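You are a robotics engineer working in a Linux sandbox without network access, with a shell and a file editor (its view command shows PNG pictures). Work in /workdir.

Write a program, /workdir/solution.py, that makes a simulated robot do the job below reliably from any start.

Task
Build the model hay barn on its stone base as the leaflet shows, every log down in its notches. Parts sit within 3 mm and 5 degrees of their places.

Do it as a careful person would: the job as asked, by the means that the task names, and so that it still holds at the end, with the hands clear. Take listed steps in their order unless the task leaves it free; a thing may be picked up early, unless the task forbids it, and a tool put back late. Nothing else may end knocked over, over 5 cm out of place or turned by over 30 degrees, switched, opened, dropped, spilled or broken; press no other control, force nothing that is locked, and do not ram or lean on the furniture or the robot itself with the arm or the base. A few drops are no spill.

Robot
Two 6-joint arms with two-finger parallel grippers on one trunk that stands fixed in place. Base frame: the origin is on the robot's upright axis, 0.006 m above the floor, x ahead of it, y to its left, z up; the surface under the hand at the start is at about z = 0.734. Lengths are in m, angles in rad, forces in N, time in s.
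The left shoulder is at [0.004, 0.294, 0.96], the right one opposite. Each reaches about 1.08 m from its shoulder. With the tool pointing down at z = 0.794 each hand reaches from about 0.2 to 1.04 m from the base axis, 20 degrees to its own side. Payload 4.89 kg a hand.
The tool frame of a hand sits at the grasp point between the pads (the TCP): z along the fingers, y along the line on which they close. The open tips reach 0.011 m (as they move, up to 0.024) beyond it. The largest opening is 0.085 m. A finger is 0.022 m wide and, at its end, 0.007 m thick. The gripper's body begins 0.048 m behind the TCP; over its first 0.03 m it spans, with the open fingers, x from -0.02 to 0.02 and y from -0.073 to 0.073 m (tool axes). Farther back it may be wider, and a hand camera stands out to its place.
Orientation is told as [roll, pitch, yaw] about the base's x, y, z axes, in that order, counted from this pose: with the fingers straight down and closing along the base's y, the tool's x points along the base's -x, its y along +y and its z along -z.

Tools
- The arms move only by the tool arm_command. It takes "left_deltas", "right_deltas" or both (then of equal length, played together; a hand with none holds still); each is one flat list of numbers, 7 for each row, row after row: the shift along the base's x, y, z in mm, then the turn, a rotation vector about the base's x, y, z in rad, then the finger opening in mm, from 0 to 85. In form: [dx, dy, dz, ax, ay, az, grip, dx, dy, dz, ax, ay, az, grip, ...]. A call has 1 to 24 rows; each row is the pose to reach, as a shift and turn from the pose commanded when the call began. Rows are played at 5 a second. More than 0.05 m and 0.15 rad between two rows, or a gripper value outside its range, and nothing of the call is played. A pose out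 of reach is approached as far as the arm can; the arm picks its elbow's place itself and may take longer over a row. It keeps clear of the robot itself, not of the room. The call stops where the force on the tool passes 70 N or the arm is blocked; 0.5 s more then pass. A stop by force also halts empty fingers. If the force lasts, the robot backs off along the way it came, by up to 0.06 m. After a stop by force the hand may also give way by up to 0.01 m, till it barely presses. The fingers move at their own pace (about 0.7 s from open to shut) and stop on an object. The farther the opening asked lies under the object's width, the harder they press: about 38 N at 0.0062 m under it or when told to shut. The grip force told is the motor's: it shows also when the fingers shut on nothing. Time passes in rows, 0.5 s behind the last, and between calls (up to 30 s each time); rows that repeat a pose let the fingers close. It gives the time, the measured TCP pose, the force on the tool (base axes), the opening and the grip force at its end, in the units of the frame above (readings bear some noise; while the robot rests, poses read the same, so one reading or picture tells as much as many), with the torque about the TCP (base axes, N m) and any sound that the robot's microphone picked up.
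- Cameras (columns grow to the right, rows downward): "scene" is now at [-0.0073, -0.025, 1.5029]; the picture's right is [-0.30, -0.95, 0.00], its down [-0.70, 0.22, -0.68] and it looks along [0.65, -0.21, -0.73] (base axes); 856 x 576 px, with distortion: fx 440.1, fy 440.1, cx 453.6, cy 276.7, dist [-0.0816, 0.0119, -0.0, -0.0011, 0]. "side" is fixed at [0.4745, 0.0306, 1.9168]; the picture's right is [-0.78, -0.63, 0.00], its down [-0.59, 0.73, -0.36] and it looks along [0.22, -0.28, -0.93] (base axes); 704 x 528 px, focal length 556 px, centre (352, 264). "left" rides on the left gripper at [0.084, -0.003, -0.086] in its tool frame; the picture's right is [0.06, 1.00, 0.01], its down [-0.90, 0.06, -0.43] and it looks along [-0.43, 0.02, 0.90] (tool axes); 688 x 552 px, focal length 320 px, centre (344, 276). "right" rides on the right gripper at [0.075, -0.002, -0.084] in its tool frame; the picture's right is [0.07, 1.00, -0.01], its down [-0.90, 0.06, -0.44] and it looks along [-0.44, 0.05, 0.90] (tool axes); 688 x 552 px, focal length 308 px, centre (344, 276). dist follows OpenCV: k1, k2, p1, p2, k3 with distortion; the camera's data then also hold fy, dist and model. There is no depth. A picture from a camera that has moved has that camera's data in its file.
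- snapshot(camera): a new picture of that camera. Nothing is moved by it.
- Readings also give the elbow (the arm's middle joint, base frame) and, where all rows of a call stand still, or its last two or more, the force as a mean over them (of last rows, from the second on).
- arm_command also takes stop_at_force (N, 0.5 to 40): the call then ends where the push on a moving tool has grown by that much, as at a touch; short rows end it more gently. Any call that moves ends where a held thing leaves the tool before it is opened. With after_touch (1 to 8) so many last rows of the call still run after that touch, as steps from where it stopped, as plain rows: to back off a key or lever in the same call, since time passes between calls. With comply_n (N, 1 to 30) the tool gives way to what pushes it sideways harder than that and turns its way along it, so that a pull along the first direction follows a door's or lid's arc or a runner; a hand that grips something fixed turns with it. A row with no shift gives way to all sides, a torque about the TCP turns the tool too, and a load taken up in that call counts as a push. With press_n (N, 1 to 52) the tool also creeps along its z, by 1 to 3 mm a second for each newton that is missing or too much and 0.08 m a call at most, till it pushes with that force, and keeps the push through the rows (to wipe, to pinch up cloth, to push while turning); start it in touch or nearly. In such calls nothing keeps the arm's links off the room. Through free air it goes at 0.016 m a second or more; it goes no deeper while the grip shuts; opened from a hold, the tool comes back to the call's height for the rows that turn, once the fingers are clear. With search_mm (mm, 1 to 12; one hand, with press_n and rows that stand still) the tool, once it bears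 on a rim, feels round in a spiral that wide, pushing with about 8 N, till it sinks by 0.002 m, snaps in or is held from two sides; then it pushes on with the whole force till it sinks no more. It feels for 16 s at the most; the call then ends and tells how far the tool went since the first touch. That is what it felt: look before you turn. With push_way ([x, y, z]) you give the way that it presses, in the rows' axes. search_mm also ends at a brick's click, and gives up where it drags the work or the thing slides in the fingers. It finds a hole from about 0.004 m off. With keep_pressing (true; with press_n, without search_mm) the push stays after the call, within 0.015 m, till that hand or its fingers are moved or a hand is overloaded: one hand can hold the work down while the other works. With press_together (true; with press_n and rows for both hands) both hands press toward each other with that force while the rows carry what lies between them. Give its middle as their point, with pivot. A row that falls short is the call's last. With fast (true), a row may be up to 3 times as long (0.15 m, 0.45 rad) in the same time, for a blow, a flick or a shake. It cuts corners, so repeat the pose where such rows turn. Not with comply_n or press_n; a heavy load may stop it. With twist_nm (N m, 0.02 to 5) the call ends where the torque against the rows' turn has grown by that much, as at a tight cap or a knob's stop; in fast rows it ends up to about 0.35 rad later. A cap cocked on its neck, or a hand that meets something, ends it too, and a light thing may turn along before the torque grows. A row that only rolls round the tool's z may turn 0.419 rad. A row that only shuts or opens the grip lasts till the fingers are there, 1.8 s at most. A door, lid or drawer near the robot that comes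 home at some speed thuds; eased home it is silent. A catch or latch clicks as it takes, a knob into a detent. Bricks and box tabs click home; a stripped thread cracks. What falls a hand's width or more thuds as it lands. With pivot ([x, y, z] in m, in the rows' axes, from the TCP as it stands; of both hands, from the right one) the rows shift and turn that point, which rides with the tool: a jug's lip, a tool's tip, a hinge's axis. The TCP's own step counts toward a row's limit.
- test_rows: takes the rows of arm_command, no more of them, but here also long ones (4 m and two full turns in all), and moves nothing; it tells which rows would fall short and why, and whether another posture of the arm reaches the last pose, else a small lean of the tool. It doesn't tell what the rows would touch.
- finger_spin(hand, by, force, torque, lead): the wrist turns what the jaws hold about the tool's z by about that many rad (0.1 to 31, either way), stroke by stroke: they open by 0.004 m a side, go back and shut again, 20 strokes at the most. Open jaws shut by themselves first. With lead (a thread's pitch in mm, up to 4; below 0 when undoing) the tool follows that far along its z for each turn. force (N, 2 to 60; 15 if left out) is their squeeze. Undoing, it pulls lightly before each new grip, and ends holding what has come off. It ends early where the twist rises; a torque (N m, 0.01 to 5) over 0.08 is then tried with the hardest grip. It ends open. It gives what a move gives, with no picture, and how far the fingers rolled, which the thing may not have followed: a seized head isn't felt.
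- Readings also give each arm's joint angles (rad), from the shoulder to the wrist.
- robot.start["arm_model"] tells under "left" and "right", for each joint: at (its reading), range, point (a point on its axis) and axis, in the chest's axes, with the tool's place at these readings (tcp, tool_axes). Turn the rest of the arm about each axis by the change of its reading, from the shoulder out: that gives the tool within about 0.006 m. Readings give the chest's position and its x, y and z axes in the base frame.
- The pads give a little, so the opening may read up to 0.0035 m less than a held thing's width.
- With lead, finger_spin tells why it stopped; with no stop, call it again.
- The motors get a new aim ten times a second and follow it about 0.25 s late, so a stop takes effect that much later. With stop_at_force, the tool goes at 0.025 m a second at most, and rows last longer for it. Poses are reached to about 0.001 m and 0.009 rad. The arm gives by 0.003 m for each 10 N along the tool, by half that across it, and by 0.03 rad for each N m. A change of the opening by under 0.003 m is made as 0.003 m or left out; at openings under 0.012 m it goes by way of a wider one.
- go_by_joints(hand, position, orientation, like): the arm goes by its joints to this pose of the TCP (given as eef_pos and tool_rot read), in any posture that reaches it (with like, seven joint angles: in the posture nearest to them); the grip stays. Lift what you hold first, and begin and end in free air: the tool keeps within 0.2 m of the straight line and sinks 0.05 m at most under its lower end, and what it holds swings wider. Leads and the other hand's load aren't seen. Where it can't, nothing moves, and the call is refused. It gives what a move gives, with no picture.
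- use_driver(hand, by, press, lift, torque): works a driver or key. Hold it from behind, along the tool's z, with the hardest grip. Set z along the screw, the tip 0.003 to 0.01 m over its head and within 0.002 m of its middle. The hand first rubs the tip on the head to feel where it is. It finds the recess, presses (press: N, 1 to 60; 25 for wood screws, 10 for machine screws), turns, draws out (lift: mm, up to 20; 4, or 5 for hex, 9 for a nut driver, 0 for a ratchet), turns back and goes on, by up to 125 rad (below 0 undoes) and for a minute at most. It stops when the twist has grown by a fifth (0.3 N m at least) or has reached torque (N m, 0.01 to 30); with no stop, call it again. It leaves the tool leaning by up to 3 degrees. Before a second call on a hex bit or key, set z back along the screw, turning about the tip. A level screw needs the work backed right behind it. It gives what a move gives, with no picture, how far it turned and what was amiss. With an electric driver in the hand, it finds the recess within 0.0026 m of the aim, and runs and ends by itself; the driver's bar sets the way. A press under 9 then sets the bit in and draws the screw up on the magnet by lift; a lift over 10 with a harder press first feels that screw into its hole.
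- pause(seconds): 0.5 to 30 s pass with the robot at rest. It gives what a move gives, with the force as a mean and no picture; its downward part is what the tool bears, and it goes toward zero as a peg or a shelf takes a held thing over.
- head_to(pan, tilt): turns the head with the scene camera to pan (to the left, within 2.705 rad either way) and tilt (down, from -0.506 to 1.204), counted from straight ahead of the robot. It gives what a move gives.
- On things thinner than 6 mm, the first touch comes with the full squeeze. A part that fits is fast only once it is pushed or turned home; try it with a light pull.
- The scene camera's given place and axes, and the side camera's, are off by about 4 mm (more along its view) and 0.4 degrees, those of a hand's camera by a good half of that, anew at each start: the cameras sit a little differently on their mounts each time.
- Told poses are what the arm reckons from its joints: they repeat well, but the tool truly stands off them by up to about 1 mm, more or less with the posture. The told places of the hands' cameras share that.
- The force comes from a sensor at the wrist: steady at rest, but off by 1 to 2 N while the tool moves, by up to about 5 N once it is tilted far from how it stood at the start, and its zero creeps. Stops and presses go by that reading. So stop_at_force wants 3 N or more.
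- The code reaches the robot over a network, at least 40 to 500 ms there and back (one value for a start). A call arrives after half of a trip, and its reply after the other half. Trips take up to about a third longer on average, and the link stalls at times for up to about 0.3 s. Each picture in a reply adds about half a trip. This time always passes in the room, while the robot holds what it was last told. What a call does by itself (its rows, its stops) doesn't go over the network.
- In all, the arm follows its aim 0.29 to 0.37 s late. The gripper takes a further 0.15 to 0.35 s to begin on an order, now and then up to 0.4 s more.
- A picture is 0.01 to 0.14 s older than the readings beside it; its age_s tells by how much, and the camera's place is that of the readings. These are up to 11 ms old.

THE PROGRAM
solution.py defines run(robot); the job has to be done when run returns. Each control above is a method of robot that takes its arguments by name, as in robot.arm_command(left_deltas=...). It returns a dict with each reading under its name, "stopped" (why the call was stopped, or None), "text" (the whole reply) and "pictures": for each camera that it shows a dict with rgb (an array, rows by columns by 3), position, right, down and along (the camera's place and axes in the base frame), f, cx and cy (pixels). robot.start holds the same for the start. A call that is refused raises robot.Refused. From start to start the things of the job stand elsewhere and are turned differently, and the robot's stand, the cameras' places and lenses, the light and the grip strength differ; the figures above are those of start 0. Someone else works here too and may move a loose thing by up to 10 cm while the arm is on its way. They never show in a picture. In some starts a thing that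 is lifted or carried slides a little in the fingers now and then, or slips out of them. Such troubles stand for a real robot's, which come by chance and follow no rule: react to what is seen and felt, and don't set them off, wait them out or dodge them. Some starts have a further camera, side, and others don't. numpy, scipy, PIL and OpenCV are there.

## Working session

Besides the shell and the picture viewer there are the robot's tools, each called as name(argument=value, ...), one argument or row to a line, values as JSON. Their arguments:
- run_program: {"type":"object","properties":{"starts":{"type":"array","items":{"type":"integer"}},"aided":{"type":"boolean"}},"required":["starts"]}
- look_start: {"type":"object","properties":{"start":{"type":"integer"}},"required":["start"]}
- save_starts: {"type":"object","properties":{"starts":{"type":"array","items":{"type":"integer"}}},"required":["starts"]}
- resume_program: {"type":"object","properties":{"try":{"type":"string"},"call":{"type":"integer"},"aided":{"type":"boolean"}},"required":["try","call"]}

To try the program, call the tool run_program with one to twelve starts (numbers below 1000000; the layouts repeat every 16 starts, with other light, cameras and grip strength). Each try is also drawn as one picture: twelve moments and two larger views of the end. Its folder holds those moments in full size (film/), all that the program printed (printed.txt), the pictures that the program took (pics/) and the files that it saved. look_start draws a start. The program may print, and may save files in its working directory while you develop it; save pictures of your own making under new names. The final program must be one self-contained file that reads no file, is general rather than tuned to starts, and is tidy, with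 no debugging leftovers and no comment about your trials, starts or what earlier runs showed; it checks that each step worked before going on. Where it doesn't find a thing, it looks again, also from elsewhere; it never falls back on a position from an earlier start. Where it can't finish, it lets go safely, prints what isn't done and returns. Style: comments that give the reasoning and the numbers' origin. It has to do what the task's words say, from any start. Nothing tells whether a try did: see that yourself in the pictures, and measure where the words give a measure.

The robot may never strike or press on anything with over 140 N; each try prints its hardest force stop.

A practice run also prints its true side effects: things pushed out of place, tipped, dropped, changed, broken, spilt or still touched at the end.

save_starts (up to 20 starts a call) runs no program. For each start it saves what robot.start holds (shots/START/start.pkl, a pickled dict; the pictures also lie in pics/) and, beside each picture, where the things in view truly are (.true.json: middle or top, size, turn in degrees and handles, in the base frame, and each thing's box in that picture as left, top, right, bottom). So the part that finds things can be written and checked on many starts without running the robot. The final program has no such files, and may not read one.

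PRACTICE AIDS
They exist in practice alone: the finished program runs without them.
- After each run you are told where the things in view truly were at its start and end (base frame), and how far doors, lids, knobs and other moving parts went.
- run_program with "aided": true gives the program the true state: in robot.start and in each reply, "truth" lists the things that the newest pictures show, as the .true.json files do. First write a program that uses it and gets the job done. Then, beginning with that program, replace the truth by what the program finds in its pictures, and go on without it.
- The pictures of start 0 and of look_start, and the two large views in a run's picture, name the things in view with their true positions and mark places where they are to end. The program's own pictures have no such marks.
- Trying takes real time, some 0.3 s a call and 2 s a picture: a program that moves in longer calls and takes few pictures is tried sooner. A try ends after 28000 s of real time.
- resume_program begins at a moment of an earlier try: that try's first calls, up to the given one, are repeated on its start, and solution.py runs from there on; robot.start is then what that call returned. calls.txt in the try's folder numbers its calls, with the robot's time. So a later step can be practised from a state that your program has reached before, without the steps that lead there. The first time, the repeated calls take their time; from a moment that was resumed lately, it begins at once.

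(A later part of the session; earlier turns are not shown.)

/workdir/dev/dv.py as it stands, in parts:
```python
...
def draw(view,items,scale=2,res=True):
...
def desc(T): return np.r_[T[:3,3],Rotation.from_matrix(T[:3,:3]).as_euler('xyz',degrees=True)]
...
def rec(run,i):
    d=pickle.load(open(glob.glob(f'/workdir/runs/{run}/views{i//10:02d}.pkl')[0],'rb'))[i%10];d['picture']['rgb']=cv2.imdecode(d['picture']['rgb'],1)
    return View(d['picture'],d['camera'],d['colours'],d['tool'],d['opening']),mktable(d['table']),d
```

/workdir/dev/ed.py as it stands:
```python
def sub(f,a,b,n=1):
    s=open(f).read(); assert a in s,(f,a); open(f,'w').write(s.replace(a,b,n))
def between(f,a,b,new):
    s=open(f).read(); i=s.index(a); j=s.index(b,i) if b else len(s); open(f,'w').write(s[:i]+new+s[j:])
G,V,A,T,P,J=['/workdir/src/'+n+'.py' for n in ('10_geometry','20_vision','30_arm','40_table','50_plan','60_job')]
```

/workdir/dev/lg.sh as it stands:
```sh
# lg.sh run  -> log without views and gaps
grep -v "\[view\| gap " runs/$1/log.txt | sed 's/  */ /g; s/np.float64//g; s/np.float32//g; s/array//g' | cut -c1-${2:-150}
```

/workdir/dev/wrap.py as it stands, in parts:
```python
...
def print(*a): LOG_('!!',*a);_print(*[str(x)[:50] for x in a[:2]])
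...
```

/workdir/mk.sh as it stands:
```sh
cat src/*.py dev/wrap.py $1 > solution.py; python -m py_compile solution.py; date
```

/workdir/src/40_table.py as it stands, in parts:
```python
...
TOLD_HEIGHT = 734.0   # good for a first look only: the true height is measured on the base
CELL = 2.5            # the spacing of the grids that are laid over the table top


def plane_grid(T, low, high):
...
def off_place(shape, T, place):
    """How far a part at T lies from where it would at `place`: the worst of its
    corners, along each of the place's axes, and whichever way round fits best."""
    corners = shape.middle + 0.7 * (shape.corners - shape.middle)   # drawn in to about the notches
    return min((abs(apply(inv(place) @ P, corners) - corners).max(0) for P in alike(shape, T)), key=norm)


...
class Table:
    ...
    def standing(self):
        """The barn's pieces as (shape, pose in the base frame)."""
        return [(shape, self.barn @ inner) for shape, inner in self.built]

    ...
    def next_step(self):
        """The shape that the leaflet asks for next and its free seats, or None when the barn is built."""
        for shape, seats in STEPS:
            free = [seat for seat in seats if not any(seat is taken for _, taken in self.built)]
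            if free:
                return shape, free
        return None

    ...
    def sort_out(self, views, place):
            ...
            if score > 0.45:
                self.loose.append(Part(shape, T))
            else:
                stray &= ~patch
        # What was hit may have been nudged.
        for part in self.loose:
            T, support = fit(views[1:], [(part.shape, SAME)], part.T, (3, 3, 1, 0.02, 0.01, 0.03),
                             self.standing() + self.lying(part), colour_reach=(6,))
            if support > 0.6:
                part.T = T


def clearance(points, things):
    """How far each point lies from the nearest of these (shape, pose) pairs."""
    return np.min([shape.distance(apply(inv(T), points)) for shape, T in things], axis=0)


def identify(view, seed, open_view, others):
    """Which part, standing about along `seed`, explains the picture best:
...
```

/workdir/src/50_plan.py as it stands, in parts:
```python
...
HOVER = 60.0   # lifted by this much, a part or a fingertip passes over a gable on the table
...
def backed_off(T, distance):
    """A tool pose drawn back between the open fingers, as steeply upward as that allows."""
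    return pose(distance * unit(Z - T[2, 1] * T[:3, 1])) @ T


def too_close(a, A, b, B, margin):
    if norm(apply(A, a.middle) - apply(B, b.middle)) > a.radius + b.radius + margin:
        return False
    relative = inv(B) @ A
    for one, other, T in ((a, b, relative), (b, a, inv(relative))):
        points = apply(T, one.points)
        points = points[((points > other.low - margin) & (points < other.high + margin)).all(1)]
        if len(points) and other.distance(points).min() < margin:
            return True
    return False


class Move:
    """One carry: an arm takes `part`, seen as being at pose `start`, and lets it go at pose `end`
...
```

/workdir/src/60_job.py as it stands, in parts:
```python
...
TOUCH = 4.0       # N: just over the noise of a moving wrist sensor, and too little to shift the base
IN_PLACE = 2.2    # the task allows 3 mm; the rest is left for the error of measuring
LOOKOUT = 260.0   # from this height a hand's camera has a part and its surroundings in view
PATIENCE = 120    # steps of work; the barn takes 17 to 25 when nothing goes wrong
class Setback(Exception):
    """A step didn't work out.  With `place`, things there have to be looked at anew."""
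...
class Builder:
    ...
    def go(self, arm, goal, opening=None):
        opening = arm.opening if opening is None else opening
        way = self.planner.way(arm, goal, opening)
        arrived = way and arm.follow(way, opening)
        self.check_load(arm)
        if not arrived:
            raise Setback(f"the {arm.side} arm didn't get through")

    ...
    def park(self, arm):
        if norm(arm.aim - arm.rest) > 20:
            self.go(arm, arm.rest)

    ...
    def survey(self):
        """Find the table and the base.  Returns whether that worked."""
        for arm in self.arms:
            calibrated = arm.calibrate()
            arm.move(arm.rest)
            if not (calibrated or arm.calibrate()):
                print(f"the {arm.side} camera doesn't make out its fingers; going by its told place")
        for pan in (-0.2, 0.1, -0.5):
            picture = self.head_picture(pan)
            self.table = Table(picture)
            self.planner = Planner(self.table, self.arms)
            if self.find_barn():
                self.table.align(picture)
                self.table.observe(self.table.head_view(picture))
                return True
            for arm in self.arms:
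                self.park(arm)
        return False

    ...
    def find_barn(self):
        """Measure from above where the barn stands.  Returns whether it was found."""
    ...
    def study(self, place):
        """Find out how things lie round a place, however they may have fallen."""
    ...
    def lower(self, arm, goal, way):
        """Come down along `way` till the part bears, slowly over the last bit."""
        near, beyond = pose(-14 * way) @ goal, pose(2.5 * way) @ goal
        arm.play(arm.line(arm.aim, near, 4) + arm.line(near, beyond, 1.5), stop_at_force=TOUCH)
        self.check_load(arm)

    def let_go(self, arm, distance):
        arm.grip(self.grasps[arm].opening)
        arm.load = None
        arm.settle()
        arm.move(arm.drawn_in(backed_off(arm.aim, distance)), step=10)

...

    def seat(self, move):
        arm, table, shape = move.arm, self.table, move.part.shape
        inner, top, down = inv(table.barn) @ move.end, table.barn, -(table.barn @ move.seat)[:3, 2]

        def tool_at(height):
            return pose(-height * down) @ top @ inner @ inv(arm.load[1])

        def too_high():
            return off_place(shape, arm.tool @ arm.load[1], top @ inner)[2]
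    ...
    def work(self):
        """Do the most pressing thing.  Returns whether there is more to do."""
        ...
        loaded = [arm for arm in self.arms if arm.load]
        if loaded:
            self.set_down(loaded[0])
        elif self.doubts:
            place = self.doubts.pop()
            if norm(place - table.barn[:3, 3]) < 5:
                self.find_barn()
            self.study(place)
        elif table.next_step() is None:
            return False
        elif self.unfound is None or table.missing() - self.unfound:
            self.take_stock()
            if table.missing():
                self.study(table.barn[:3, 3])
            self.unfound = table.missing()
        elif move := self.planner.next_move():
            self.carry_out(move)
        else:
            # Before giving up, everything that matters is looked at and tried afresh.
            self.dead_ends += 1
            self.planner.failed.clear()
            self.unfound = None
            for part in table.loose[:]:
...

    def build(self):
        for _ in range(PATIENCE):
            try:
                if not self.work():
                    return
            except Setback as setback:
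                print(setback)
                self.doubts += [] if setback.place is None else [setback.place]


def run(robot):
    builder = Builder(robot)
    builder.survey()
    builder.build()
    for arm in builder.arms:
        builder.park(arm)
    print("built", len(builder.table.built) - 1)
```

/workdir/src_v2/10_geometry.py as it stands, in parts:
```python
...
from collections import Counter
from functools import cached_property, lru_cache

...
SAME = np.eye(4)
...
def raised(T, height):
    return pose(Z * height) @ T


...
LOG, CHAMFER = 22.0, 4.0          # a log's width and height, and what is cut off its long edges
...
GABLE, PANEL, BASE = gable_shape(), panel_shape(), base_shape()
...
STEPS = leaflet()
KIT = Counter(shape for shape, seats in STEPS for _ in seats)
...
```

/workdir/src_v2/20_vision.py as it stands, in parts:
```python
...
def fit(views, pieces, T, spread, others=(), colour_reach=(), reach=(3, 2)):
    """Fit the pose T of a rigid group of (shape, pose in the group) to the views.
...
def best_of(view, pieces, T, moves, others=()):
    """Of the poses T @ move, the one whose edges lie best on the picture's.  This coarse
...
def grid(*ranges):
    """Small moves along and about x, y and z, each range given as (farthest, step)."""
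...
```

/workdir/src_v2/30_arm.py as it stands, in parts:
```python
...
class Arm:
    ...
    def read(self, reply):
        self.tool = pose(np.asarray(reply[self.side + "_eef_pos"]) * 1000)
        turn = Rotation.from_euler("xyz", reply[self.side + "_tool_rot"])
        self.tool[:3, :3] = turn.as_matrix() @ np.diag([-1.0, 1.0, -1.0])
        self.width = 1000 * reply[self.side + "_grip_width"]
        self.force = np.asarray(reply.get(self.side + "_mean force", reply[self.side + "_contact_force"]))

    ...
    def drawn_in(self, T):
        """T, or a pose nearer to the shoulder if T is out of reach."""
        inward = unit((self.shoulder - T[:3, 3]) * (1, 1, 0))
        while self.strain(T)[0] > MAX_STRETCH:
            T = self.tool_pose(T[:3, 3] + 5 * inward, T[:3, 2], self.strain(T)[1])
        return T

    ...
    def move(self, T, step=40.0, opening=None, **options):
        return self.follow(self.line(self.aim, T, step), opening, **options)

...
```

```bash
cd /workdir && export OMP_NUM_THREADS=1; cat > /tmp/e.py <<'E'
exec(open('/workdir/dev/ed.py').read())
sub(J,"IN_PLACE = 2.2    # the task allows 3 mm; the rest is left for the error of measuring\n","")
sub(T,"CELL = 2.5            # the spacing of the grids that are laid over the table top\n","""CELL = 2.5            # the spacing of the grids that are laid over the table top
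IN_PLACE = 2.2        # the task allows 3 mm; the rest is left for the error of measuring
""")
sub(T,"""            if support > 0.6:
                part.T = T
""","""            if support > 0.6:
                part.T = T
        # What lies in a seat whose turn it is needn't be laid again.
        for part in sorted(self.loose, key=lambda part: part.T[2, 3] + 100 * (part.shape is PANEL)):
            shape, seats = self.next_step() or (None, [])
            for seat in seats:
                if part.shape is shape and off_place(shape, part.T, self.barn @ seat).max() < IN_PLACE:
                    self.loose.remove(part)
                    self.built.append((shape, seat))
""")
between(J,"    def build(self):",None,'''    def build(self):
        for _ in range(PATIENCE):
            try:
                if not self.work():
                    return
            except Setback as setback:
                print(setback)
                self.doubts += [] if setback.place is None else [setback.place]

    def finish(self):
        """Put down what is still in hand, bring the hands clear, and tell what isn't done."""
        for arm in sorted(self.arms, key=lambda arm: not arm.load):
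            for step in [self.set_down, self.lower_anywhere]:
                with suppress(Setback, self.robot.Refused):
                    if arm.load:
                        step(arm)
            try:
                self.park(arm)
            except Setback:
                arm.move(arm.drawn_in(backed_off(arm.aim, 2 * HOVER)), step=10)
        undone = KIT - Counter(shape for shape, _ in self.table.built)
        if undone:
            print("Not on the barn:", ", ".join(f"{count} x {shape.name}" for shape, count in undone.items()))
        else:
            print("The barn is built.")


def run(robot):
    builder = Builder(robot)
    try:
        builder.survey()
        builder.build()
    except (Setback, robot.Refused) as trouble:
        print("Giving up:", trouble)
    builder.finish()
''')
sub(J,'''        """Find the table and the base.  Returns whether that worked."""''','''        """Find the table and the base."""''')
sub(J,'''                return True
            for arm in self.arms:
                self.park(arm)
        return False
''','''                return
            for arm in self.arms:
                self.park(arm)
        raise Setback("the stone base is nowhere to be seen")
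''')
sub(J,'''    def seat(self, move):''','''    def lower_anywhere(self, arm):
        """The last resort: feel the way straight down, so that the part doesn't fall when it is let go."""
        self.lower(arm, arm.drawn_in(raised(arm.aim, self.table.height + LOG - arm.aim[2, 3])), -Z)
        self.let_go(arm, HOVER)

    def seat(self, move):''')
sub(J,'''        elif table.next_step() is None:
            return False
''','''        elif table.next_step() is None:
            # With the hands off it, the barn must still stand as it was built.
            if self.find_barn():
                return False
            self.dead_ends += 1
            self.study(table.barn[:3, 3])
''')
sub(G,"from functools","from contextlib import suppress\nfrom functools")
E
python /tmp/e.py; sh mk.sh
```

```text
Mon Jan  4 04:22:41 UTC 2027
```

run_program(
  starts=[5,6,7,8,9,10,11,12,13,14],
)

```text
start 5: the program ran to its end; ended at 761 s after 330 calls; force stops 0; side effects: none; picture: runs/013_start5/film.png
truly, at the start (base frame, m): barn base middle [0.848, -0.06, 0.753], turned -86.0 degrees; short log middle [0.823, 0.112, 0.748], turned -163.0 degrees; short log middle [0.743, -0.509, 0.748], turned 65.0 degrees; long log middle [0.676, 0.019, 0.748], turned -73.0 degrees; long log middle [0.765, -0.258, 0.748], turned 1.0 degrees; short log middle [1.07, -0.456, 0.748], turned 9.0 degrees; short log middle [0.945, -0.42, 0.748], turned 106.0 degrees; long log middle [0.791, -0.342, 0.748], turned -9.0 degrees; long log middle [0.841, 0.253, 0.748], turned -8.0 degrees; short log middle [0.831, 0.211, 0.748], turned 173.0 degrees; short log middle [0.895, -0.612, 0.748], turned -170.0 degrees; long log middle [0.866, 0.443, 0.748], turned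 -168.0 degrees; long log middle [0.781, -0.409, 0.748], turned 1.0 degrees; long log middle [1.089, -0.514, 0.748], turned -176.0 degrees; gable middle [0.848, 0.31, 0.759], turned -4.0 degrees; roof panel middle [1.09, 0.338, 0.747], turned -122.0 degrees
truly, at the end (base frame, m): barn base middle [0.848, -0.06, 0.753], turned -86.0 degrees; short log middle [0.843, 0.006, 0.769], turned -176.0 degrees; short log middle [0.851, -0.126, 0.792], turned 3.0 degrees; long log middle [0.804, -0.063, 0.78], turned -87.0 degrees; long log middle [0.892, -0.058, 0.78], turned 93.0 degrees; short log middle [0.844, 0.005, 0.814], turned 4.0 degrees; short log middle [0.851, -0.126, 0.769], turned -176.0 degrees; long log middle [0.803, -0.063, 0.803], turned 94.0 degrees; long log middle [0.804, -0.063, 0.826], turned -87.0 degrees; short log middle [0.843, 0.006, 0.792], turned -177.0 degrees; short log middle [0.852, -0.127, 0.814], turned -176.0 degrees; long log middle [0.892, -0.058, 0.826], turned 93.0 degrees; long log middle [0.891, -0.058, 0.803], turned 94.0 degrees; long log middle [0.847, -0.06, 0.871], turned -87.0 degrees; gable middle [0.844, 0.005, 0.848], turned 3.0 degrees; roof panel middle [0.794, -0.062, 0.864], turned 93.0 degrees
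the roof panel is 2.6 mm off its place
Not on the barn: 1 x roof panel

start 6: the program ran to its end; ended at 683 s after 344 calls; force stops 0; side effects: none; picture: runs/013_start6/film.png
truly, at the start (base frame, m): barn base middle [0.71, -0.114, 0.749], turned -85.0 degrees; short log middle [0.757, 0.055, 0.744], turned 179.0 degrees; short log middle [0.609, -0.572, 0.744], turned 24.0 degrees; long log middle [0.632, -0.404, 0.744], turned -9.0 degrees; long log middle [0.803, -0.654, 0.744], turned -175.0 degrees; short log middle [0.884, -0.538, 0.744], turned -1.0 degrees; short log middle [0.952, -0.382, 0.744], turned -2.0 degrees; long log middle [0.713, -0.281, 0.744], turned -6.0 degrees; long log middle [0.75, 0.205, 0.744], turned -179.0 degrees; short log middle [0.922, -0.474, 0.744], turned -19.0 degrees; short log middle [0.621, -0.444, 0.744], turned -9.0 degrees; long log middle [0.833, 0.144, 0.744], turned -6.0 degrees; long log middle [0.747, 0.099, 0.744], turned -4.0 degrees; long log middle [0.721, -0.329, 0.744], turned 177.0 degrees; gable middle [0.695, 0.28, 0.755], turned 13.0 degrees; roof panel middle [1.037, 0.217, 0.743], turned 91.0 degrees
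truly, at the end (base frame, m): barn base middle [0.71, -0.114, 0.749], turned -85.0 degrees; short log middle [0.704, -0.048, 0.766], turned -175.0 degrees; short log middle [0.715, -0.179, 0.811], turned 4.0 degrees; long log middle [0.666, -0.117, 0.822], turned 94.0 degrees; long log middle [0.71, -0.114, 0.867], turned -85.0 degrees; short log middle [0.704, -0.047, 0.788], turned 5.0 degrees; short log middle [0.715, -0.18, 0.766], turned 5.0 degrees; long log middle [0.666, -0.117, 0.777], turned 95.0 degrees; long log middle [0.754, -0.111, 0.822], turned 94.0 degrees; short log middle [0.715, -0.179, 0.788], turned 5.0 degrees; short log middle [0.705, -0.048, 0.811], turned 4.0 degrees; long log middle [0.754, -0.11, 0.8], turned -85.0 degrees; long log middle [0.753, -0.11, 0.777], turned -85.0 degrees; long log middle [0.666, -0.117, 0.8], turned -85.0 degrees; gable middle [0.705, -0.048, 0.845], turned 5.0 degrees; roof panel middle [0.657, -0.12, 0.861], turned -85.0 degrees
the short log is 3.1 mm off its place
the long log is 2.8 mm off its place
The barn is built.

start 7: the program ran to its end; ended at 755 s after 334 calls; force stops 0; side effects: none; picture: runs/013_start7/film.png
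truly, at the start (base frame, m): barn base middle [0.598, -0.173, 0.766], turned -18.0 degrees; short log middle [1.018, -0.519, 0.761], turned 180.0 degrees; short log middle [0.741, -0.007, 0.761], turned -179.0 degrees; long log middle [0.966, -0.468, 0.761], turned 10.0 degrees; long log middle [0.724, -0.37, 0.761], turned 10.0 degrees; short log middle [0.694, 0.176, 0.761], turned -166.0 degrees; short log middle [0.726, 0.11, 0.761], turned 7.0 degrees; long log middle [0.741, -0.311, 0.761], turned 15.0 degrees; long log middle [0.883, -0.634, 0.761], turned 180.0 degrees; short log middle [0.659, -0.434, 0.761], turned -5.0 degrees; short log middle [0.728, -0.478, 0.761], turned 4.0 degrees; long log middle [0.732, -0.532, 0.761], turned -168.0 degrees; long log middle [0.711, 0.059, 0.761], turned 13.0 degrees; long log middle [0.828, -0.581, 0.761], turned 179.0 degrees; gable middle [0.597, 0.233, 0.772], turned -1.0 degrees; roof panel middle [0.928, 0.184, 0.76], turned 34.0 degrees
truly, at the end (base frame, m): barn base middle [0.598, -0.173, 0.766], turned -18.0 degrees; short log middle [0.66, -0.194, 0.828], turned -108.0 degrees; short log middle [0.661, -0.194, 0.782], turned -108.0 degrees; long log middle [0.596, -0.173, 0.884], turned -18.0 degrees; long log middle [0.584, -0.215, 0.816], turned -18.0 degrees; short log middle [0.535, -0.153, 0.828], turned -108.0 degrees; short log middle [0.535, -0.153, 0.805], turned 72.0 degrees; long log middle [0.584, -0.216, 0.794], turned -18.0 degrees; long log middle [0.611, -0.131, 0.839], turned 162.0 degrees; short log middle [0.535, -0.154, 0.782], turned 72.0 degrees; short log middle [0.66, -0.194, 0.805], turned 72.0 degrees; long log middle [0.611, -0.132, 0.816], turned 162.0 degrees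; long log middle [0.611, -0.132, 0.794], turned -18.0 degrees; long log middle [0.583, -0.215, 0.839], turned 162.0 degrees; gable middle [0.534, -0.153, 0.862], turned -108.0 degrees; roof panel middle [0.582, -0.223, 0.878], turned -17.0 degrees
the short log doesn't lie as it did
the roof panel is 2.5 mm off its place
the roof panel is 2.5 mm off its place
The barn is built.

start 8: the program ran to its end; ended at 609 s after 278 calls; force stops 0; side effects: none; picture: runs/013_start8/film.png
truly, at the start (base frame, m): barn base middle [0.7, -0.203, 0.754], turned -154.0 degrees; short log middle [0.964, -0.623, 0.749], turned -147.0 degrees; short log middle [0.932, -0.492, 0.749], turned 168.0 degrees; long log middle [0.594, -0.667, 0.749], turned -179.0 degrees; long log middle [0.722, -0.414, 0.749], turned 14.0 degrees; short log middle [0.604, -0.606, 0.749], turned 175.0 degrees; short log middle [0.67, 0.035, 0.749], turned 1.0 degrees; long log middle [0.826, -0.338, 0.749], turned -2.0 degrees; long log middle [0.651, 0.141, 0.749], turned 3.0 degrees; short log middle [0.753, -0.497, 0.749], turned -172.0 degrees; short log middle [0.673, -0.559, 0.749], turned -16.0 degrees; long log middle [0.767, -0.67, 0.749], turned 60.0 degrees; long log middle [0.67, 0.089, 0.749], turned -175.0 degrees; long log middle [0.727, -0.045, 0.749], turned 9.0 degrees; gable middle [0.73, 0.331, 0.76], turned -167.0 degrees; roof panel middle [1.022, 0.129, 0.748], turned -162.0 degrees
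truly, at the end (base frame, m): barn base middle [0.7, -0.203, 0.754], turned -154.0 degrees; short log middle [0.76, -0.175, 0.816], turned 115.0 degrees; short log middle [0.76, -0.175, 0.793], turned 115.0 degrees; long log middle [0.72, -0.243, 0.827], turned -155.0 degrees; long log middle [0.719, -0.243, 0.804], turned 25.0 degrees; short log middle [0.641, -0.231, 0.816], turned 115.0 degrees; short log middle [0.64, -0.232, 0.77], turned -65.0 degrees; long log middle [0.719, -0.243, 0.782], turned 25.0 degrees; long log middle [0.682, -0.164, 0.827], turned 25.0 degrees; short log middle [0.759, -0.175, 0.77], turned 115.0 degrees; short log middle [0.641, -0.231, 0.793], turned -65.0 degrees; long log middle [0.7, -0.204, 0.872], turned 25.0 degrees; long log middle [0.682, -0.163, 0.804], turned -155.0 degrees; long log middle [0.681, -0.164, 0.782], turned 25.0 degrees; gable middle [0.76, -0.176, 0.85], turned 115.0 degrees; roof panel middle [0.678, -0.157, 0.866], turned -154.0 degrees
The barn is built.

start 9: the program ran to its end; ended at 711 s after 355 calls; force stops 0; side effects: none; picture: runs/013_start9/film.png
truly, at the start (base frame, m): barn base middle [0.641, -0.212, 0.755], turned 75.0 degrees; short log middle [0.662, -0.482, 0.749], turned -7.0 degrees; short log middle [0.879, -0.74, 0.749], turned 160.0 degrees; long log middle [0.792, -0.677, 0.749], turned 4.0 degrees; long log middle [0.867, -0.618, 0.749], turned -17.0 degrees; short log middle [0.841, -0.468, 0.749], turned -68.0 degrees; short log middle [0.613, -0.402, 0.749], turned -178.0 degrees; long log middle [0.644, -0.756, 0.749], turned 163.0 degrees; long log middle [0.717, 0.106, 0.749], turned -6.0 degrees; short log middle [0.747, 0.005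, 0.749], turned -176.0 degrees; short log middle [0.767, 0.058, 0.749], turned -4.0 degrees; long log middle [0.693, -0.547, 0.749], turned -1.0 degrees; long log middle [0.556, -0.649, 0.749], turned -9.0 degrees; long log middle [0.745, -0.065, 0.749], turned -9.0 degrees; gable middle [0.796, 0.155, 0.761], turned -12.0 degrees; roof panel middle [0.991, 0.118, 0.748], turned -129.0 degrees
truly, at the end (base frame, m): barn base middle [0.641, -0.212, 0.755], turned 75.0 degrees; short log middle [0.624, -0.275, 0.794], turned -15.0 degrees; short log middle [0.657, -0.148, 0.816], turned 165.0 degrees; long log middle [0.598, -0.2, 0.828], turned 75.0 degrees; long log middle [0.682, -0.223, 0.828], turned 75.0 degrees; short log middle [0.623, -0.275, 0.816], turned -15.0 degrees; short log middle [0.623, -0.276, 0.771], turned 165.0 degrees; long log middle [0.64, -0.211, 0.873], turned -105.0 degrees; long log middle [0.598, -0.201, 0.782], turned -105.0 degrees; short log middle [0.658, -0.148, 0.771], turned 165.0 degrees; short log middle [0.658, -0.148, 0.794], turned -15.0 degrees; long log middle [0.683, -0.223, 0.805], turned 75.0 degrees; long log middle [0.598, -0.201, 0.805], turned 75.0 degrees; long log middle [0.683, -0.223, 0.782], turned 75.0 degrees; gable middle [0.658, -0.147, 0.85], turned -15.0 degrees; roof panel middle [0.589, -0.197, 0.866], turned 75.0 degrees
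the fingers didn't get hold of the roof panel
the roof panel didn't stay as it was set down
The barn is built.

start 10: the program ran to its end; ended at 1737 s after 890 calls; force stops 0; side effects: none; picture: runs/013_start10/film.png
truly, at the start (base frame, m): barn base middle [0.612, 0.061, 0.747], turned 13.0 degrees; short log middle [0.998, -0.243, 0.742], turned -14.0 degrees; short log middle [0.533, -0.25, 0.742], turned 179.0 degrees; long log middle [0.774, -0.465, 0.742], turned -156.0 degrees; long log middle [0.852, -0.178, 0.742], turned -81.0 degrees; short log middle [0.665, 0.406, 0.742], turned 3.0 degrees; short log middle [0.72, -0.406, 0.742], turned 9.0 degrees; long log middle [0.711, -0.13, 0.742], turned -3.0 degrees; long log middle [1.034, -0.431, 0.742], turned 174.0 degrees; short log middle [0.696, -0.179, 0.742], turned -9.0 degrees; short log middle [0.687, 0.226, 0.742], turned -180.0 degrees; long log middle [0.673, 0.339, 0.742], turned 9.0 degrees; long log middle [0.689, 0.271, 0.742], turned -1.0 degrees; long log middle [0.738, -0.299, 0.742], turned -163.0 degrees; gable middle [0.513, 0.302, 0.753], turned 78.0 degrees; roof panel middle [0.883, 0.398, 0.741], turned 92.0 degrees
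truly, at the end (base frame, m): barn base middle [0.612, 0.061, 0.747], turned 13.0 degrees; short log middle [0.677, 0.076, 0.808], turned 103.0 degrees; short log middle [0.549, 0.046, 0.786], turned 103.0 degrees; long log middle [0.612, 0.061, 0.865], turned -167.0 degrees; long log middle [0.622, 0.019, 0.82], turned 13.0 degrees; short log middle [0.678, 0.076, 0.786], turned -77.0 degrees; short log middle [0.548, 0.046, 0.808], turned 103.0 degrees; long log middle [0.623, 0.018, 0.774], turned 13.0 degrees; long log middle [0.602, 0.104, 0.82], turned -167.0 degrees; short log middle [0.548, 0.047, 0.763], turned -77.0 degrees; short log middle [0.677, 0.076, 0.763], turned 103.0 degrees; long log middle [0.603, 0.104, 0.797], turned 13.0 degrees; long log middle [0.603, 0.104, 0.774], turned 13.0 degrees; long log middle [0.623, 0.018, 0.797], turned -167.0 degrees; gable middle [0.548, 0.047, 0.842], turned 103.0 degrees; roof panel middle [0.599, 0.113, 0.859], turned 14.0 degrees
the short log can't be made out in the fingers
the short log can't be made out in the fingers
the short log can't be made out in the fingers
the short log can't be made out in the fingers
the short log can't be made out in the fingers
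the short log can't be made out in the fingers
the short log can't be made out in the fingers
the short log can't be made out in the fingers
the short log can't be made out in the fingers
the short log can't be made out in the fingers
the short log can't be made out in the fingers
the short log can't be made out in the fingers
the short log can't be made out in the fingers
the short log is 4.9 mm off its place
the short log can't be made out in the fingers
the short log can't be made out in the fingers
the short log can't be made out in the fingers
the short log can't be made out in the fingers
the short log can't be made out in the fingers
the short log can't be made out in the fingers
the short log can't be made out in the fingers
the short log can't be made out in the fingers
the short log can't be made out in the fingers
the short log can't be made out in the fingers
the short log can't be made out in the fingers
the short log can't be made out in the fingers
the short log can't be made out in the fingers
the short log can't be made out in the fingers
the short log can't be made out in the fingers
a short log slipped out
a gable slipped out
The barn is built.

start 11: the program ran to its end; ended at 591 s after 295 calls; force stops 0; side effects: none; picture: runs/013_start11/film.png
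truly, at the start (base frame, m): barn base middle [0.654, -0.172, 0.759], turned -179.0 degrees; short log middle [0.984, -0.525, 0.754], turned 13.0 degrees; short log middle [0.778, -0.593, 0.754], turned -34.0 degrees; long log middle [0.777, -0.381, 0.754], turned 20.0 degrees; long log middle [0.81, -0.296, 0.754], turned 0.0 degrees; short log middle [0.691, 0.079, 0.754], turned -170.0 degrees; short log middle [0.619, -0.648, 0.754], turned 96.0 degrees; long log middle [1.059, -0.375, 0.754], turned -179.0 degrees; long log middle [0.744, 0.205, 0.754], turned 9.0 degrees; short log middle [0.964, -0.607, 0.754], turned 20.0 degrees; short log middle [0.682, 0.019, 0.754], turned 0.0 degrees; long log middle [0.699, 0.131, 0.754], turned 10.0 degrees; long log middle [1.041, -0.452, 0.754], turned 1.0 degrees; long log middle [0.76, -0.482, 0.754], turned -156.0 degrees; gable middle [0.749, 0.283, 0.765], turned 23.0 degrees; roof panel middle [0.966, 0.284, 0.753], turned -105.0 degrees
truly, at the end (base frame, m): barn base middle [0.654, -0.172, 0.759], turned -179.0 degrees; short log middle [0.72, -0.171, 0.82], turned 91.0 degrees; short log middle [0.72, -0.171, 0.798], turned 91.0 degrees; long log middle [0.654, -0.216, 0.809], turned 1.0 degrees; long log middle [0.655, -0.215, 0.786], turned 1.0 degrees; short log middle [0.588, -0.172, 0.775], turned 91.0 degrees; short log middle [0.588, -0.172, 0.798], turned -89.0 degrees; long log middle [0.653, -0.172, 0.877], turned -179.0 degrees; long log middle [0.653, -0.128, 0.809], turned 0.0 degrees; short log middle [0.588, -0.172, 0.82], turned 91.0 degrees; short log middle [0.72, -0.17, 0.775], turned -89.0 degrees; long log middle [0.654, -0.127, 0.786], turned 1.0 degrees; long log middle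 [0.653, -0.127, 0.832], turned 1.0 degrees; long log middle [0.654, -0.215, 0.832], turned -179.0 degrees; gable middle [0.587, -0.172, 0.854], turned -89.0 degrees; roof panel middle [0.652, -0.223, 0.871], turned -180.0 degrees
the roof panel is 2.6 mm off its place
The barn is built.

start 12: the program ran to its end; ended at 724 s after 343 calls; force stops 0; side effects: none; picture: runs/013_start12/film.png
truly, at the start (base frame, m): barn base middle [0.768, -0.138, 0.749], turned -105.0 degrees; short log middle [0.894, -0.573, 0.743], turned 69.0 degrees; short log middle [0.773, 0.056, 0.743], turned 179.0 degrees; long log middle [1.025, -0.42, 0.743], turned -29.0 degrees; long log middle [0.692, -0.37, 0.743], turned 165.0 degrees; short log middle [0.686, 0.126, 0.743], turned 26.0 degrees; short log middle [0.569, -0.494, 0.743], turned 25.0 degrees; long log middle [0.689, -0.31, 0.743], turned -13.0 degrees; long log middle [0.83, 0.2, 0.743], turned -8.0 degrees; short log middle [0.918, -0.459, 0.743], turned 5.0 degrees; short log middle [0.722, -0.467, 0.743], turned -10.0 degrees; long log middle [0.823, 0.367, 0.743], turned -180.0 degrees; long log middle [1.091, -0.542, 0.743], turned -151.0 degrees; long log middle [0.716, -0.556, 0.743], turned 177.0 degrees; gable middle [0.882, 0.243, 0.754], turned -5.0 degrees; roof panel middle [0.973, 0.039, 0.742], turned -91.0 degrees
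truly, at the end (base frame, m): barn base middle [0.768, -0.138, 0.749], turned -105.0 degrees; short log middle [0.786, -0.075, 0.81], turned -15.0 degrees; short log middle [0.785, -0.074, 0.765], turned 165.0 degrees; long log middle [0.811, -0.15, 0.822], turned 75.0 degrees; long log middle [0.811, -0.15, 0.776], turned -105.0 degrees; short log middle [0.786, -0.074, 0.788], turned -15.0 degrees; short log middle [0.751, -0.202, 0.81], turned -15.0 degrees; long log middle [0.726, -0.127, 0.776], turned 75.0 degrees; long log middle [0.726, -0.126, 0.799], turned -105.0 degrees; short log middle [0.752, -0.202, 0.788], turned -15.0 degrees; short log middle [0.751, -0.202, 0.765], turned -15.0 degrees; long log middle [0.726, -0.127, 0.822], turned 75.0 degrees; long log middle [0.769, -0.139, 0.867], turned -105.0 degrees; long log middle [0.811, -0.15, 0.799], turned -105.0 degrees; gable middle [0.785, -0.075, 0.844], turned -15.0 degrees; roof panel middle [0.719, -0.126, 0.861], turned 75.0 degrees
the fingers didn't get hold of the long log
The barn is built.

start 13: the program ran to its end; ended at 886 s after 424 calls; force stops 0; side effects: none; picture: runs/013_start13/film.png
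truly, at the start (base frame, m): barn base middle [0.656, -0.274, 0.763], turned -5.0 degrees; short log middle [0.843, -0.522, 0.758], turned 50.0 degrees; short log middle [0.724, 0.074, 0.758], turned 3.0 degrees; long log middle [0.648, -0.629, 0.758], turned 8.0 degrees; long log middle [0.661, -0.502, 0.758], turned -18.0 degrees; short log middle [0.65, -0.565, 0.758], turned 2.0 degrees; short log middle [0.559, -0.736, 0.758], turned -132.0 degrees; long log middle [0.589, -0.407, 0.758], turned -16.0 degrees; long log middle [0.829, -0.749, 0.758], turned 148.0 degrees; short log middle [0.937, -0.7, 0.758], turned -86.0 degrees; short log middle [0.712, -0.855, 0.758], turned 3.0 degrees; long log middle [0.709, -0.007, 0.758], turned -10.0 degrees; long log middle [0.714, -0.05, 0.758], turned -11.0 degrees; long log middle [0.745, -0.138, 0.758], turned -11.0 degrees; gable middle [0.747, 0.145, 0.769], turned -12.0 degrees; roof panel middle [0.969, 0.021, 0.757], turned -41.0 degrees
truly, at the end (base frame, m): barn base middle [0.656, -0.274, 0.763], turned -5.0 degrees; short log middle [0.722, -0.28, 0.802], turned 85.0 degrees; short log middle [0.59, -0.268, 0.78], turned -95.0 degrees; long log middle [0.656, -0.274, 0.881], turned 175.0 degrees; long log middle [0.653, -0.318, 0.814], turned -5.0 degrees; short log middle [0.722, -0.28, 0.78], turned 85.0 degrees; short log middle [0.591, -0.268, 0.802], turned 85.0 degrees; long log middle [0.652, -0.318, 0.791], turned -5.0 degrees; long log middle [0.652, -0.317, 0.836], turned 175.0 degrees; short log middle [0.722, -0.279, 0.825], turned 85.0 degrees; short log middle [0.591, -0.267, 0.825], turned -95.0 degrees; long log middle [0.66, -0.23, 0.836], turned -5.0 degrees; long log middle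 [0.66, -0.23, 0.814], turned -5.0 degrees; long log middle [0.66, -0.23, 0.791], turned -5.0 degrees; gable middle [0.59, -0.268, 0.859], turned -95.0 degrees; roof panel middle [0.652, -0.325, 0.876], turned -5.0 degrees
a short log slipped out
the long log doesn't lie as it did
a short log slipped out
a long log slipped out
a roof panel slipped out
The barn is built.

start 14: the program ran to its end; ended at 578 s after 285 calls; force stops 0; side effects: none; picture: runs/013_start14/film.png
truly, at the start (base frame, m): barn base middle [0.603, -0.153, 0.755], turned 3.0 degrees; short log middle [0.691, 0.137, 0.75], turned 9.0 degrees; short log middle [0.739, -0.436, 0.75], turned -16.0 degrees; long log middle [0.512, -0.51, 0.75], turned -5.0 degrees; long log middle [0.702, -0.361, 0.75], turned -18.0 degrees; short log middle [0.855, -0.644, 0.75], turned 87.0 degrees; short log middle [0.706, -0.575, 0.75], turned -16.0 degrees; long log middle [0.724, -0.296, 0.75], turned -8.0 degrees; long log middle [0.688, 0.182, 0.75], turned 4.0 degrees; short log middle [0.931, -0.375, 0.75], turned -10.0 degrees; short log middle [0.715, -0.501, 0.75], turned -2.0 degrees; long log middle [0.909, -0.526, 0.75], turned 167.0 degrees; long log middle [0.716, 0.069, 0.75], turned 10.0 degrees; long log middle [0.721, -0.004, 0.75], turned -2.0 degrees; gable middle [0.695, 0.285, 0.761], turned -19.0 degrees; roof panel middle [0.905, 0.135, 0.749], turned -104.0 degrees
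truly, at the end (base frame, m): barn base middle [0.603, -0.153, 0.755], turned 3.0 degrees; short log middle [0.669, -0.15, 0.771], turned -87.0 degrees; short log middle [0.537, -0.157, 0.771], turned 93.0 degrees; long log middle [0.606, -0.196, 0.828], turned 3.0 degrees; long log middle [0.605, -0.197, 0.805], turned 3.0 degrees; short log middle [0.538, -0.156, 0.817], turned -87.0 degrees; short log middle [0.67, -0.149, 0.817], turned 93.0 degrees; long log middle [0.606, -0.197, 0.783], turned 3.0 degrees; long log middle [0.602, -0.109, 0.828], turned 3.0 degrees; short log middle [0.669, -0.149, 0.794], turned 93.0 degrees; short log middle [0.537, -0.157, 0.794], turned 93.0 degrees; long log middle [0.604, -0.152, 0.873], turned -177.0 degrees; long log middle [0.601, -0.109, 0.805], turned 3.0 degrees; long log middle [0.601, -0.109, 0.783], turned 3.0 degrees; gable middle [0.67, -0.149, 0.851], turned -87.0 degrees; roof panel middle [0.608, -0.204, 0.867], turned 3.0 degrees
the roof panel is 2.6 mm off its place
The barn is built.
```

```bash
cd /workdir && for s in 5 7 11 14; do echo == $s; sh dev/lg.sh 013_start$s 130 | awk '/^(roof panel|slide)/{p=1} p' | grep -v "gripped\|stock\|cpu" | head -48; done
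```

```text
== 5
slide roof panel left [1084.5 338.3 781.8 -174.4 39.7 -175.7] [-153.3 45.9 0. ]
 pick False [-0.7 0.4 -0.2 -0.2 -0. -0.2] [0.67]
 touch [-0.1 0. -0.3 0.2 0.1 0.3] [-0.1 0. 0.3] [ 0.3 -0.4 0.6]
 slid [-153. 45.5 1.3] [ 1.5 -0.9 1.5]
 stray 10587 0.43 ('roof panel', ([944.7, 385.9, 735.2, -0.1, -0.1, 54.9]), 0.86)
studied [938.1 384. 745.6] 2 16 []
roof panel left (0, 0, 0, 0) [945. 386.] seat 622.7
 pick False [-0.2 1.1 0.2 0.1 -0.1 0.1] [0.95]
 held [ 1.9 0.1 -0.3 0.1 -0.2 0.1] 0.94 12.0
 held [-0.2 -0.1 0. -0.2 0.1 0. ] 0.94 12.0
 base [-0. -0. 0. 0.] 0.0 False lean [-0.8 0.3 -0.7 -0.8] 0.84
 down [-0.3 0.6 -1.2 0. 0.1 -0.1] [-0.1 0.7 1.7]
 base [-1.6 0.9 -0.1 -0.2] 0.88 False lean [ 0.6 0.3 -0.2 -0.3] 0.81
 done [ 2.5 0.6 -1.9 0.2 0.2 0. ] 0.9 2.6
!! the roof panel is 2.6 mm off its place
roof panel left (0, 0, 0, 0) [798. -61.] seat 658.2
 pick True [-0.1 0.2 0.2 0.3 0.1 -0. ] [0.92]
 held [ 0.2 0. -0.3 0.2 0.1 0. ] 0.97 12.0
 held [-0.1 0. -0. -0. -0. 0. ] 0.95 12.0
 base [-0. -0. 0. 0.] 0.0 False lean [-1. 0.6 -0.5 -0.6] 0.88
 down [-0. 0.3 -1.6 -0.2 0. 0.1] [-1.3 0.3 0.6]
 base [-1.5 0.8 -0. -0.2] 0.89 False lean [ 0.3 -1. -1. -0.3] 0.89
 done [ 0.9 1.1 -0.7 0.3 0.1 0.1] 0.92 1.1
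 stray 6192 0.45 ('roof panel', ([1004.6, 2.7, 735.6, -0.2, 0.3, -76.9]), (0.86))
studied [1004.7 2.7 744.3] 1 17 []
 stray 6198 0.45 ('roof panel', ([1011.9, 5.3, 735.4, 4.8, 0.1, -69.6]), (0.42))
 stray 2008 0.45 ('roof panel', ([ 961.6, -75.7, 765.2, -143. , 11.9, -8. ]), 0.45)
studied [1004.7 2.7 745.6] 0 17 ['roof panel']
 stray 6199 0.45 ('roof panel', ([1005. , 2.9, 735.2, -0.1, 0.2, -76.9]), 0.89)
studied [1006.1 3.1 736.9] 1 17 []
!! Not on the barn: 1 x roof panel
== 7
roof panel right (0, 0, 0, 0) [ 883. -129.] seat 563.9
 pick False [ 2.5 0.4 0.4 -0.1 0.1 -0. ] [0.92]
 held [ 1.9 -0.1 0.2 -0.4 0.2 -0. ] 0.98 11.9
 held [ 0. 0.1 0.6 -0.1 -0.2 0. ] 0.97 11.9
 base [ 0. -0.3 -0. -0.1] 0.75 False lean [ 1.2 0.4 0. -0.1] 0.89
 down [ 0. -0.2 -0.6 -0.2 -0.1 0.1] [1.1 1.2 0.3]
 base [-1.2 -0.2 -0. -0. ] 0.76 False lean [ 2.4 0.6 0.5 -0.1] 0.86
 done [-2.5 0.2 -0.8 -0.1 -0. 0.2] 0.99 2.5
!! the roof panel is 2.5 mm off its place
roof panel left (0, 0, 0, 0) [ 609. -126.] seat 529.4
 pick True [ 1.1 -0.1 -0.6 0.3 -0. -0.2] [0.96]
 held [ 0.3 -0. -0.2 0.2 0.2 0.2] 0.91 11.9
 held [-0.1 -0. 0.1 0. -0.1 -0.1] 0.91 11.9
 base [ 0. -0. 0. 0.] 0.0 False lean [ 0.4 1.5 -0.1 -0.1] 0.91
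 down [-0.4 -0.4 -0.5 0.3 -0. 0. ] [-0.1 -0.1 -0.3]
 base [-0.9 0.7 -0.1 -0.1] 0.86 False lean [ 1.3 0.6 0.4 -0.1] 0.88
 done [-0.5 -0.6 -1.3 0.1 0. -0.1] 0.97 1.4
roof panel left (0, 0, -8, 0) [932. 183.] seat 626.2
 pick False [-1.9 2.7 1.5 0.1 -0.3 0.3] [0.87]
 held [ 1. 0.1 -0.4 0.4 -0.2 0. ] 0.89 11.9
 held [ 0.9 -0.1 0.1 -0. -0.1 -0. ] 0.89 11.9
 base [ 0.8 1. -0.1 -0.2] 0.71 False lean [ 0.1 0.4 -0.5 0.1] 0.75
 down [-0.6 0.8 -0.9 0.4 0. 0.2] [-0.2 -1.4 1.8]
 base [ 1.3 1. 0.2 -0.3] 0.7 False lean [-0.6 -0.1 -0.7 0.2] 0.82
 done [ 2.4 0.6 -0.9 -0.2 0.1 0.2] 0.94 2.5
!! the roof panel is 2.5 mm off its place
roof panel right (0, 0, 0, 0) [ 579. -219.] seat 600.8
 pick True [ 0.5 -0.8 0.5 0.1 -0.1 0.2] [0.91]
 held [-0.9 -0. 0.4 -0.3 -0.2 -0.1] 0.97 11.9
 held [-0. -0. -0.1 -0. 0.2 0. ] 0.97 11.9
 base [ 0. -0. 0. 0.] 0.0 False lean [1.1 0.5 0.3 0.1] 0.67
 down [ 0.1 0.3 -0.7 -0.1 -0.1 0.3] [-0.6 0. 0.3]
 base [ 0. 0.6 -0. -0. ] 0.76 False lean [1. 0.3 0.7 0. ] 0.75
 done [-0.2 -0.3 -1.2 -0.1 0.4 0.4] 0.97 1.8
base [ 596.6 -172.4 750.6 -0.2 0.1 162.3] 0.64
base [ 596.6 -172.4 750.6 -0.2 0.1 162.3] 0.64
studied [ 597.3 -172.8 750.4] 0 18 []
base [ 596.8 -172.5 750.6 -0.2 0.1 162.3] 0.64
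base [ 596.8 -172.5 750.6 -0.2 0.1 162.3] 0.64
studied [ 597.3 -172.8 750.4] 0 18 []
base [ 596.8 -172.5 750.7 -0.2 0.1 162.3] 0.66
!! The barn is built.
== 11
roof panel right (0, 0, 0, 0) [843. -69.] seat 473.8
 pick False [ 0. 1.4 0.7 0. -0.1 0.1] [0.92]
 held [-0.1 0. -0.3 0.1 0.3 -0. ] 0.97 11.9
 held [-0.2 -0.1 0.5 -0.1 -0.4 -0. ] 0.93 11.9
 base [ 0. 0. 0. -0.] 0.0 False lean [-0.5 0.1 0.5 -0. ] 0.89
 down [-0.3 -0.2 -0.5 0.1 0.1 0. ] [-0.3 0.4 2. ]
 base [-0.2 -0.3 -0. -0. ] 0.83 False lean [-0.4 -0. 1.2 -0.1] 0.88
 done [-0.9 -0. -1.4 -0. 0.1 0.1] 0.96 1.5
roof panel left (0, 28, -24, 0) [966. 284.] table 443.5
 pick False [ 0.9 0.7 0. -0. -0. -0. ] [0.96]
 held [0.3 0. 0.3 0. 0.1 0.1] 0.95 11.9
 held [-0. 0. -0.1 0. 0.1 -0.1] 0.97 11.9
 put [804.8 103. 742.3 0. 0. 74.7] [-0. -0.5 -0.9 0.1 0.1 -0.3] [ 0. -0.1 -0.6]
 pick False [-0.3 0.1 -0.9 0. -0. -0.3] [0.95]
roof panel right (0, 0, -8, 0) [805. 103.] seat 504.2
 pick False [-0.2 -0.5 0.4 0.1 0. -0. ] [0.95]
 held [-0. 0. -0.2 0.1 -0.2 -0. ] 0.97 11.9
 held [ 0. -0. 0.2 -0. -0. 0. ] 0.9 11.9
 base [-1.2 -1.2 -0. -0.1] 0.79 False lean [ 1.4 0.5 0.2 -0.2] 0.76
 down [-0.6 0.9 0.1 0.2 0. -0.1] [ 0.2 0.1 -0.7]
 base [-1.4 0.5 0. -0.2] 0.78 True lean [ 1.1 -0.3 0.6 0.1] 0.77
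 done [ 2.5 -1.7 -0.9 -0.2 -0. -0.2] 0.95 2.6
!! the roof panel is 2.6 mm off its place
roof panel right (0, 0, 0, 0) [ 651. -219.] seat 563.0
 pick True [ 0. 0.1 0.1 0.1 0.1 -0. ] [0.94]
 held [ 0.5 0. 0.2 0.1 -0.1 -0. ] 0.96 11.9
 held [-0. -0. 0.1 -0. -0.1 -0. ] 0.96 11.9
 base [-1.5 0.1 -0.1 -0.2] 0.72 False lean [ 2.7 -0.7 0.4 0.1] 0.71
 down [-0.3 0.7 -0.6 0.2 -0. -0.1] [ 0.4 -0.1 -0.9]
 base [-0.5 0.1 -0.2 -0.1] 0.71 False lean [ 1.5 -0.5 0.7 0.1] 0.74
 done [ 0.8 -0.5 -0.7 -0.2 0.1 -0.3] 0.98 1.0
base [ 652.8 -171.3 742.5 -0.1 0.3 -179.5] 0.66
!! The barn is built.
== 14
roof panel right (0, 0, 0, 0) [ 880. -114.] seat 484.0
 pick False [ 0.1 2.9 -0.2 0. -0.2 -0. ] [0.95]
 held [ 0.1 0. -0.5 0.2 -0.5 -0.1] 0.95 12.1
 held [-0.1 0.1 0.1 0. 0. 0. ] 0.93 12.1
 base [-0.4 0. 0. -0. ] 1.0 False lean [1.1 0.2 0.8 0. ] 0.88
 down [ 0.1 0.3 -0.8 0.1 -0.2 0. ] [1.1 1.7 3.3]
 base [0.2 0.6 0. 0.2] 0.91 False lean [ 0.8 -0.8 0.8 -0.2] 0.88
 done [-0.1 0.6 -1. 0. -0.3 0.1] 0.93 1.5
roof panel left (0, 0, -16, 0) [906. 135.] seat 456.5
 pick False [-0.8 0.6 0.2 0.1 -0.1 -0.1] [0.93]
 held [-0.1 0. -0. -0.2 -0.2 -0.1] 0.96 12.1
 held [ 1.6 0.1 0.3 0.2 0.1 -0. ] 0.97 12.1
 base [ 0. 0. 0. -0.] 0.0 False lean [ 0.6 0.6 0.6 -0.2] 0.75
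 down [-0.2 0.1 -0.5 -0.2 0.1 0.2] [ 0.5 -1.2 2.3]
 base [ 0. 0. 0. -0.] 0.0 False lean [ 0.2 1.4 0.6 -0.2] 0.69
 done [ 2.6 1.1 -0.4 0.3 -0.1 0. ] 0.92 2.6
!! the roof panel is 2.6 mm off its place
roof panel right (0, 0, 0, 0) [ 605. -201.] seat 515.3
 pick True [-1.6 0.5 0. -0.2 0.4 0.1] [0.89]
 held [ 0.3 0. 0.7 0.2 -0.1 -0.2] 0.96 12.1
 held [-0.1 0. -0.1 0.1 0.1 0. ] 0.95 12.1
 base [0. 1.8 0. 0.4] 0.68 False lean [ 1.6 -0.3 0.4 -0.4] 0.73
 down [ 0.3 0.4 -0.3 0.1 -0.3 -0.3] [-0.4 -0.8 0.9]
 base [-0.2 0.3 -0.1 -0.2] 0.86 False lean [1.9 1.5 0.6 0.4] 0.74
 done [-0.3 -0.1 -0.3 -0.1 0.2 -0.1] 0.96 0.7
base [ 606.4 -151.4 739.5 0. 0. 3. ] 0.66
!! The barn is built.
```

```bash
cd /workdir && export OMP_NUM_THREADS=1; for s in 5 7 11 14; do grep -B14 "panel is 2" runs/013_start$s/log.txt | grep "view" | tr -d '\n'; echo; done; cat > dev/t14.py <<'E'
exec(open('/workdir/dev/dv.py').read())
ims=[]
for a in sys.argv[1:]:
    run,i=a.split(':');i=int(i)
    for j in (i-1,i):
        v,tb,d=rec(run,j)
        if d['load']: T=v.tool@d['load'][1]
        else: T=min((tb.barn@s for s in STEPS[-1][1]),key=lambda T:norm(T[:3,3]-v.tool[:3,3]))
        T=best_of(v,[(PANEL,SAME)],T,grid((8,1),(2,1)),tb.standing());T,s=fit([v],[(PANEL,SAME)],T,(2,2,3,.02,.04,.02),tb.standing(),reach=(6,3,2))
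        print(a,j,desc(inv(tb.barn)@T),s)
        im=draw(v,[(PANEL,T)],2);ims.append(cv2.resize(im,(900,720)))
cv2.imwrite('v/a.png',np.vstack([np.hstack(ims[i:i+2]) for i in range(0,len(ims),2)]))
E
```

```text
      [view 81 left]      [view 82 left]      [view 83 left]
      [view 80 right]      [view 81 right]      [view 82 right]      [view 88 left]      [view 89 left]      [view 90 left]
      [view 79 right]      [view 80 right]      [view 81 right]
      [view 76 left]      [view 77 left]      [view 78 left]
```

```bash
cd /workdir && export OMP_NUM_THREADS=1; python dev/t14.py 013_start7:82 013_start11:81
```

```text
013_start7:82 81 [   0.11  -58.19  141.8   -22.17   -0.25 -179.89] 0.9672130942344666
013_start7:82 82 [   3.81  -48.03  118.14  -22.11    0.05 -179.89] 0.96875
013_start11:81 80 [   0.68   57.61  142.07   21.86    0.05 -179.93] 0.9136323928833008
013_start11:81 81 [  1.25  47.09 118.74 -22.24  -0.09  -0.35] 0.9524810910224915
```

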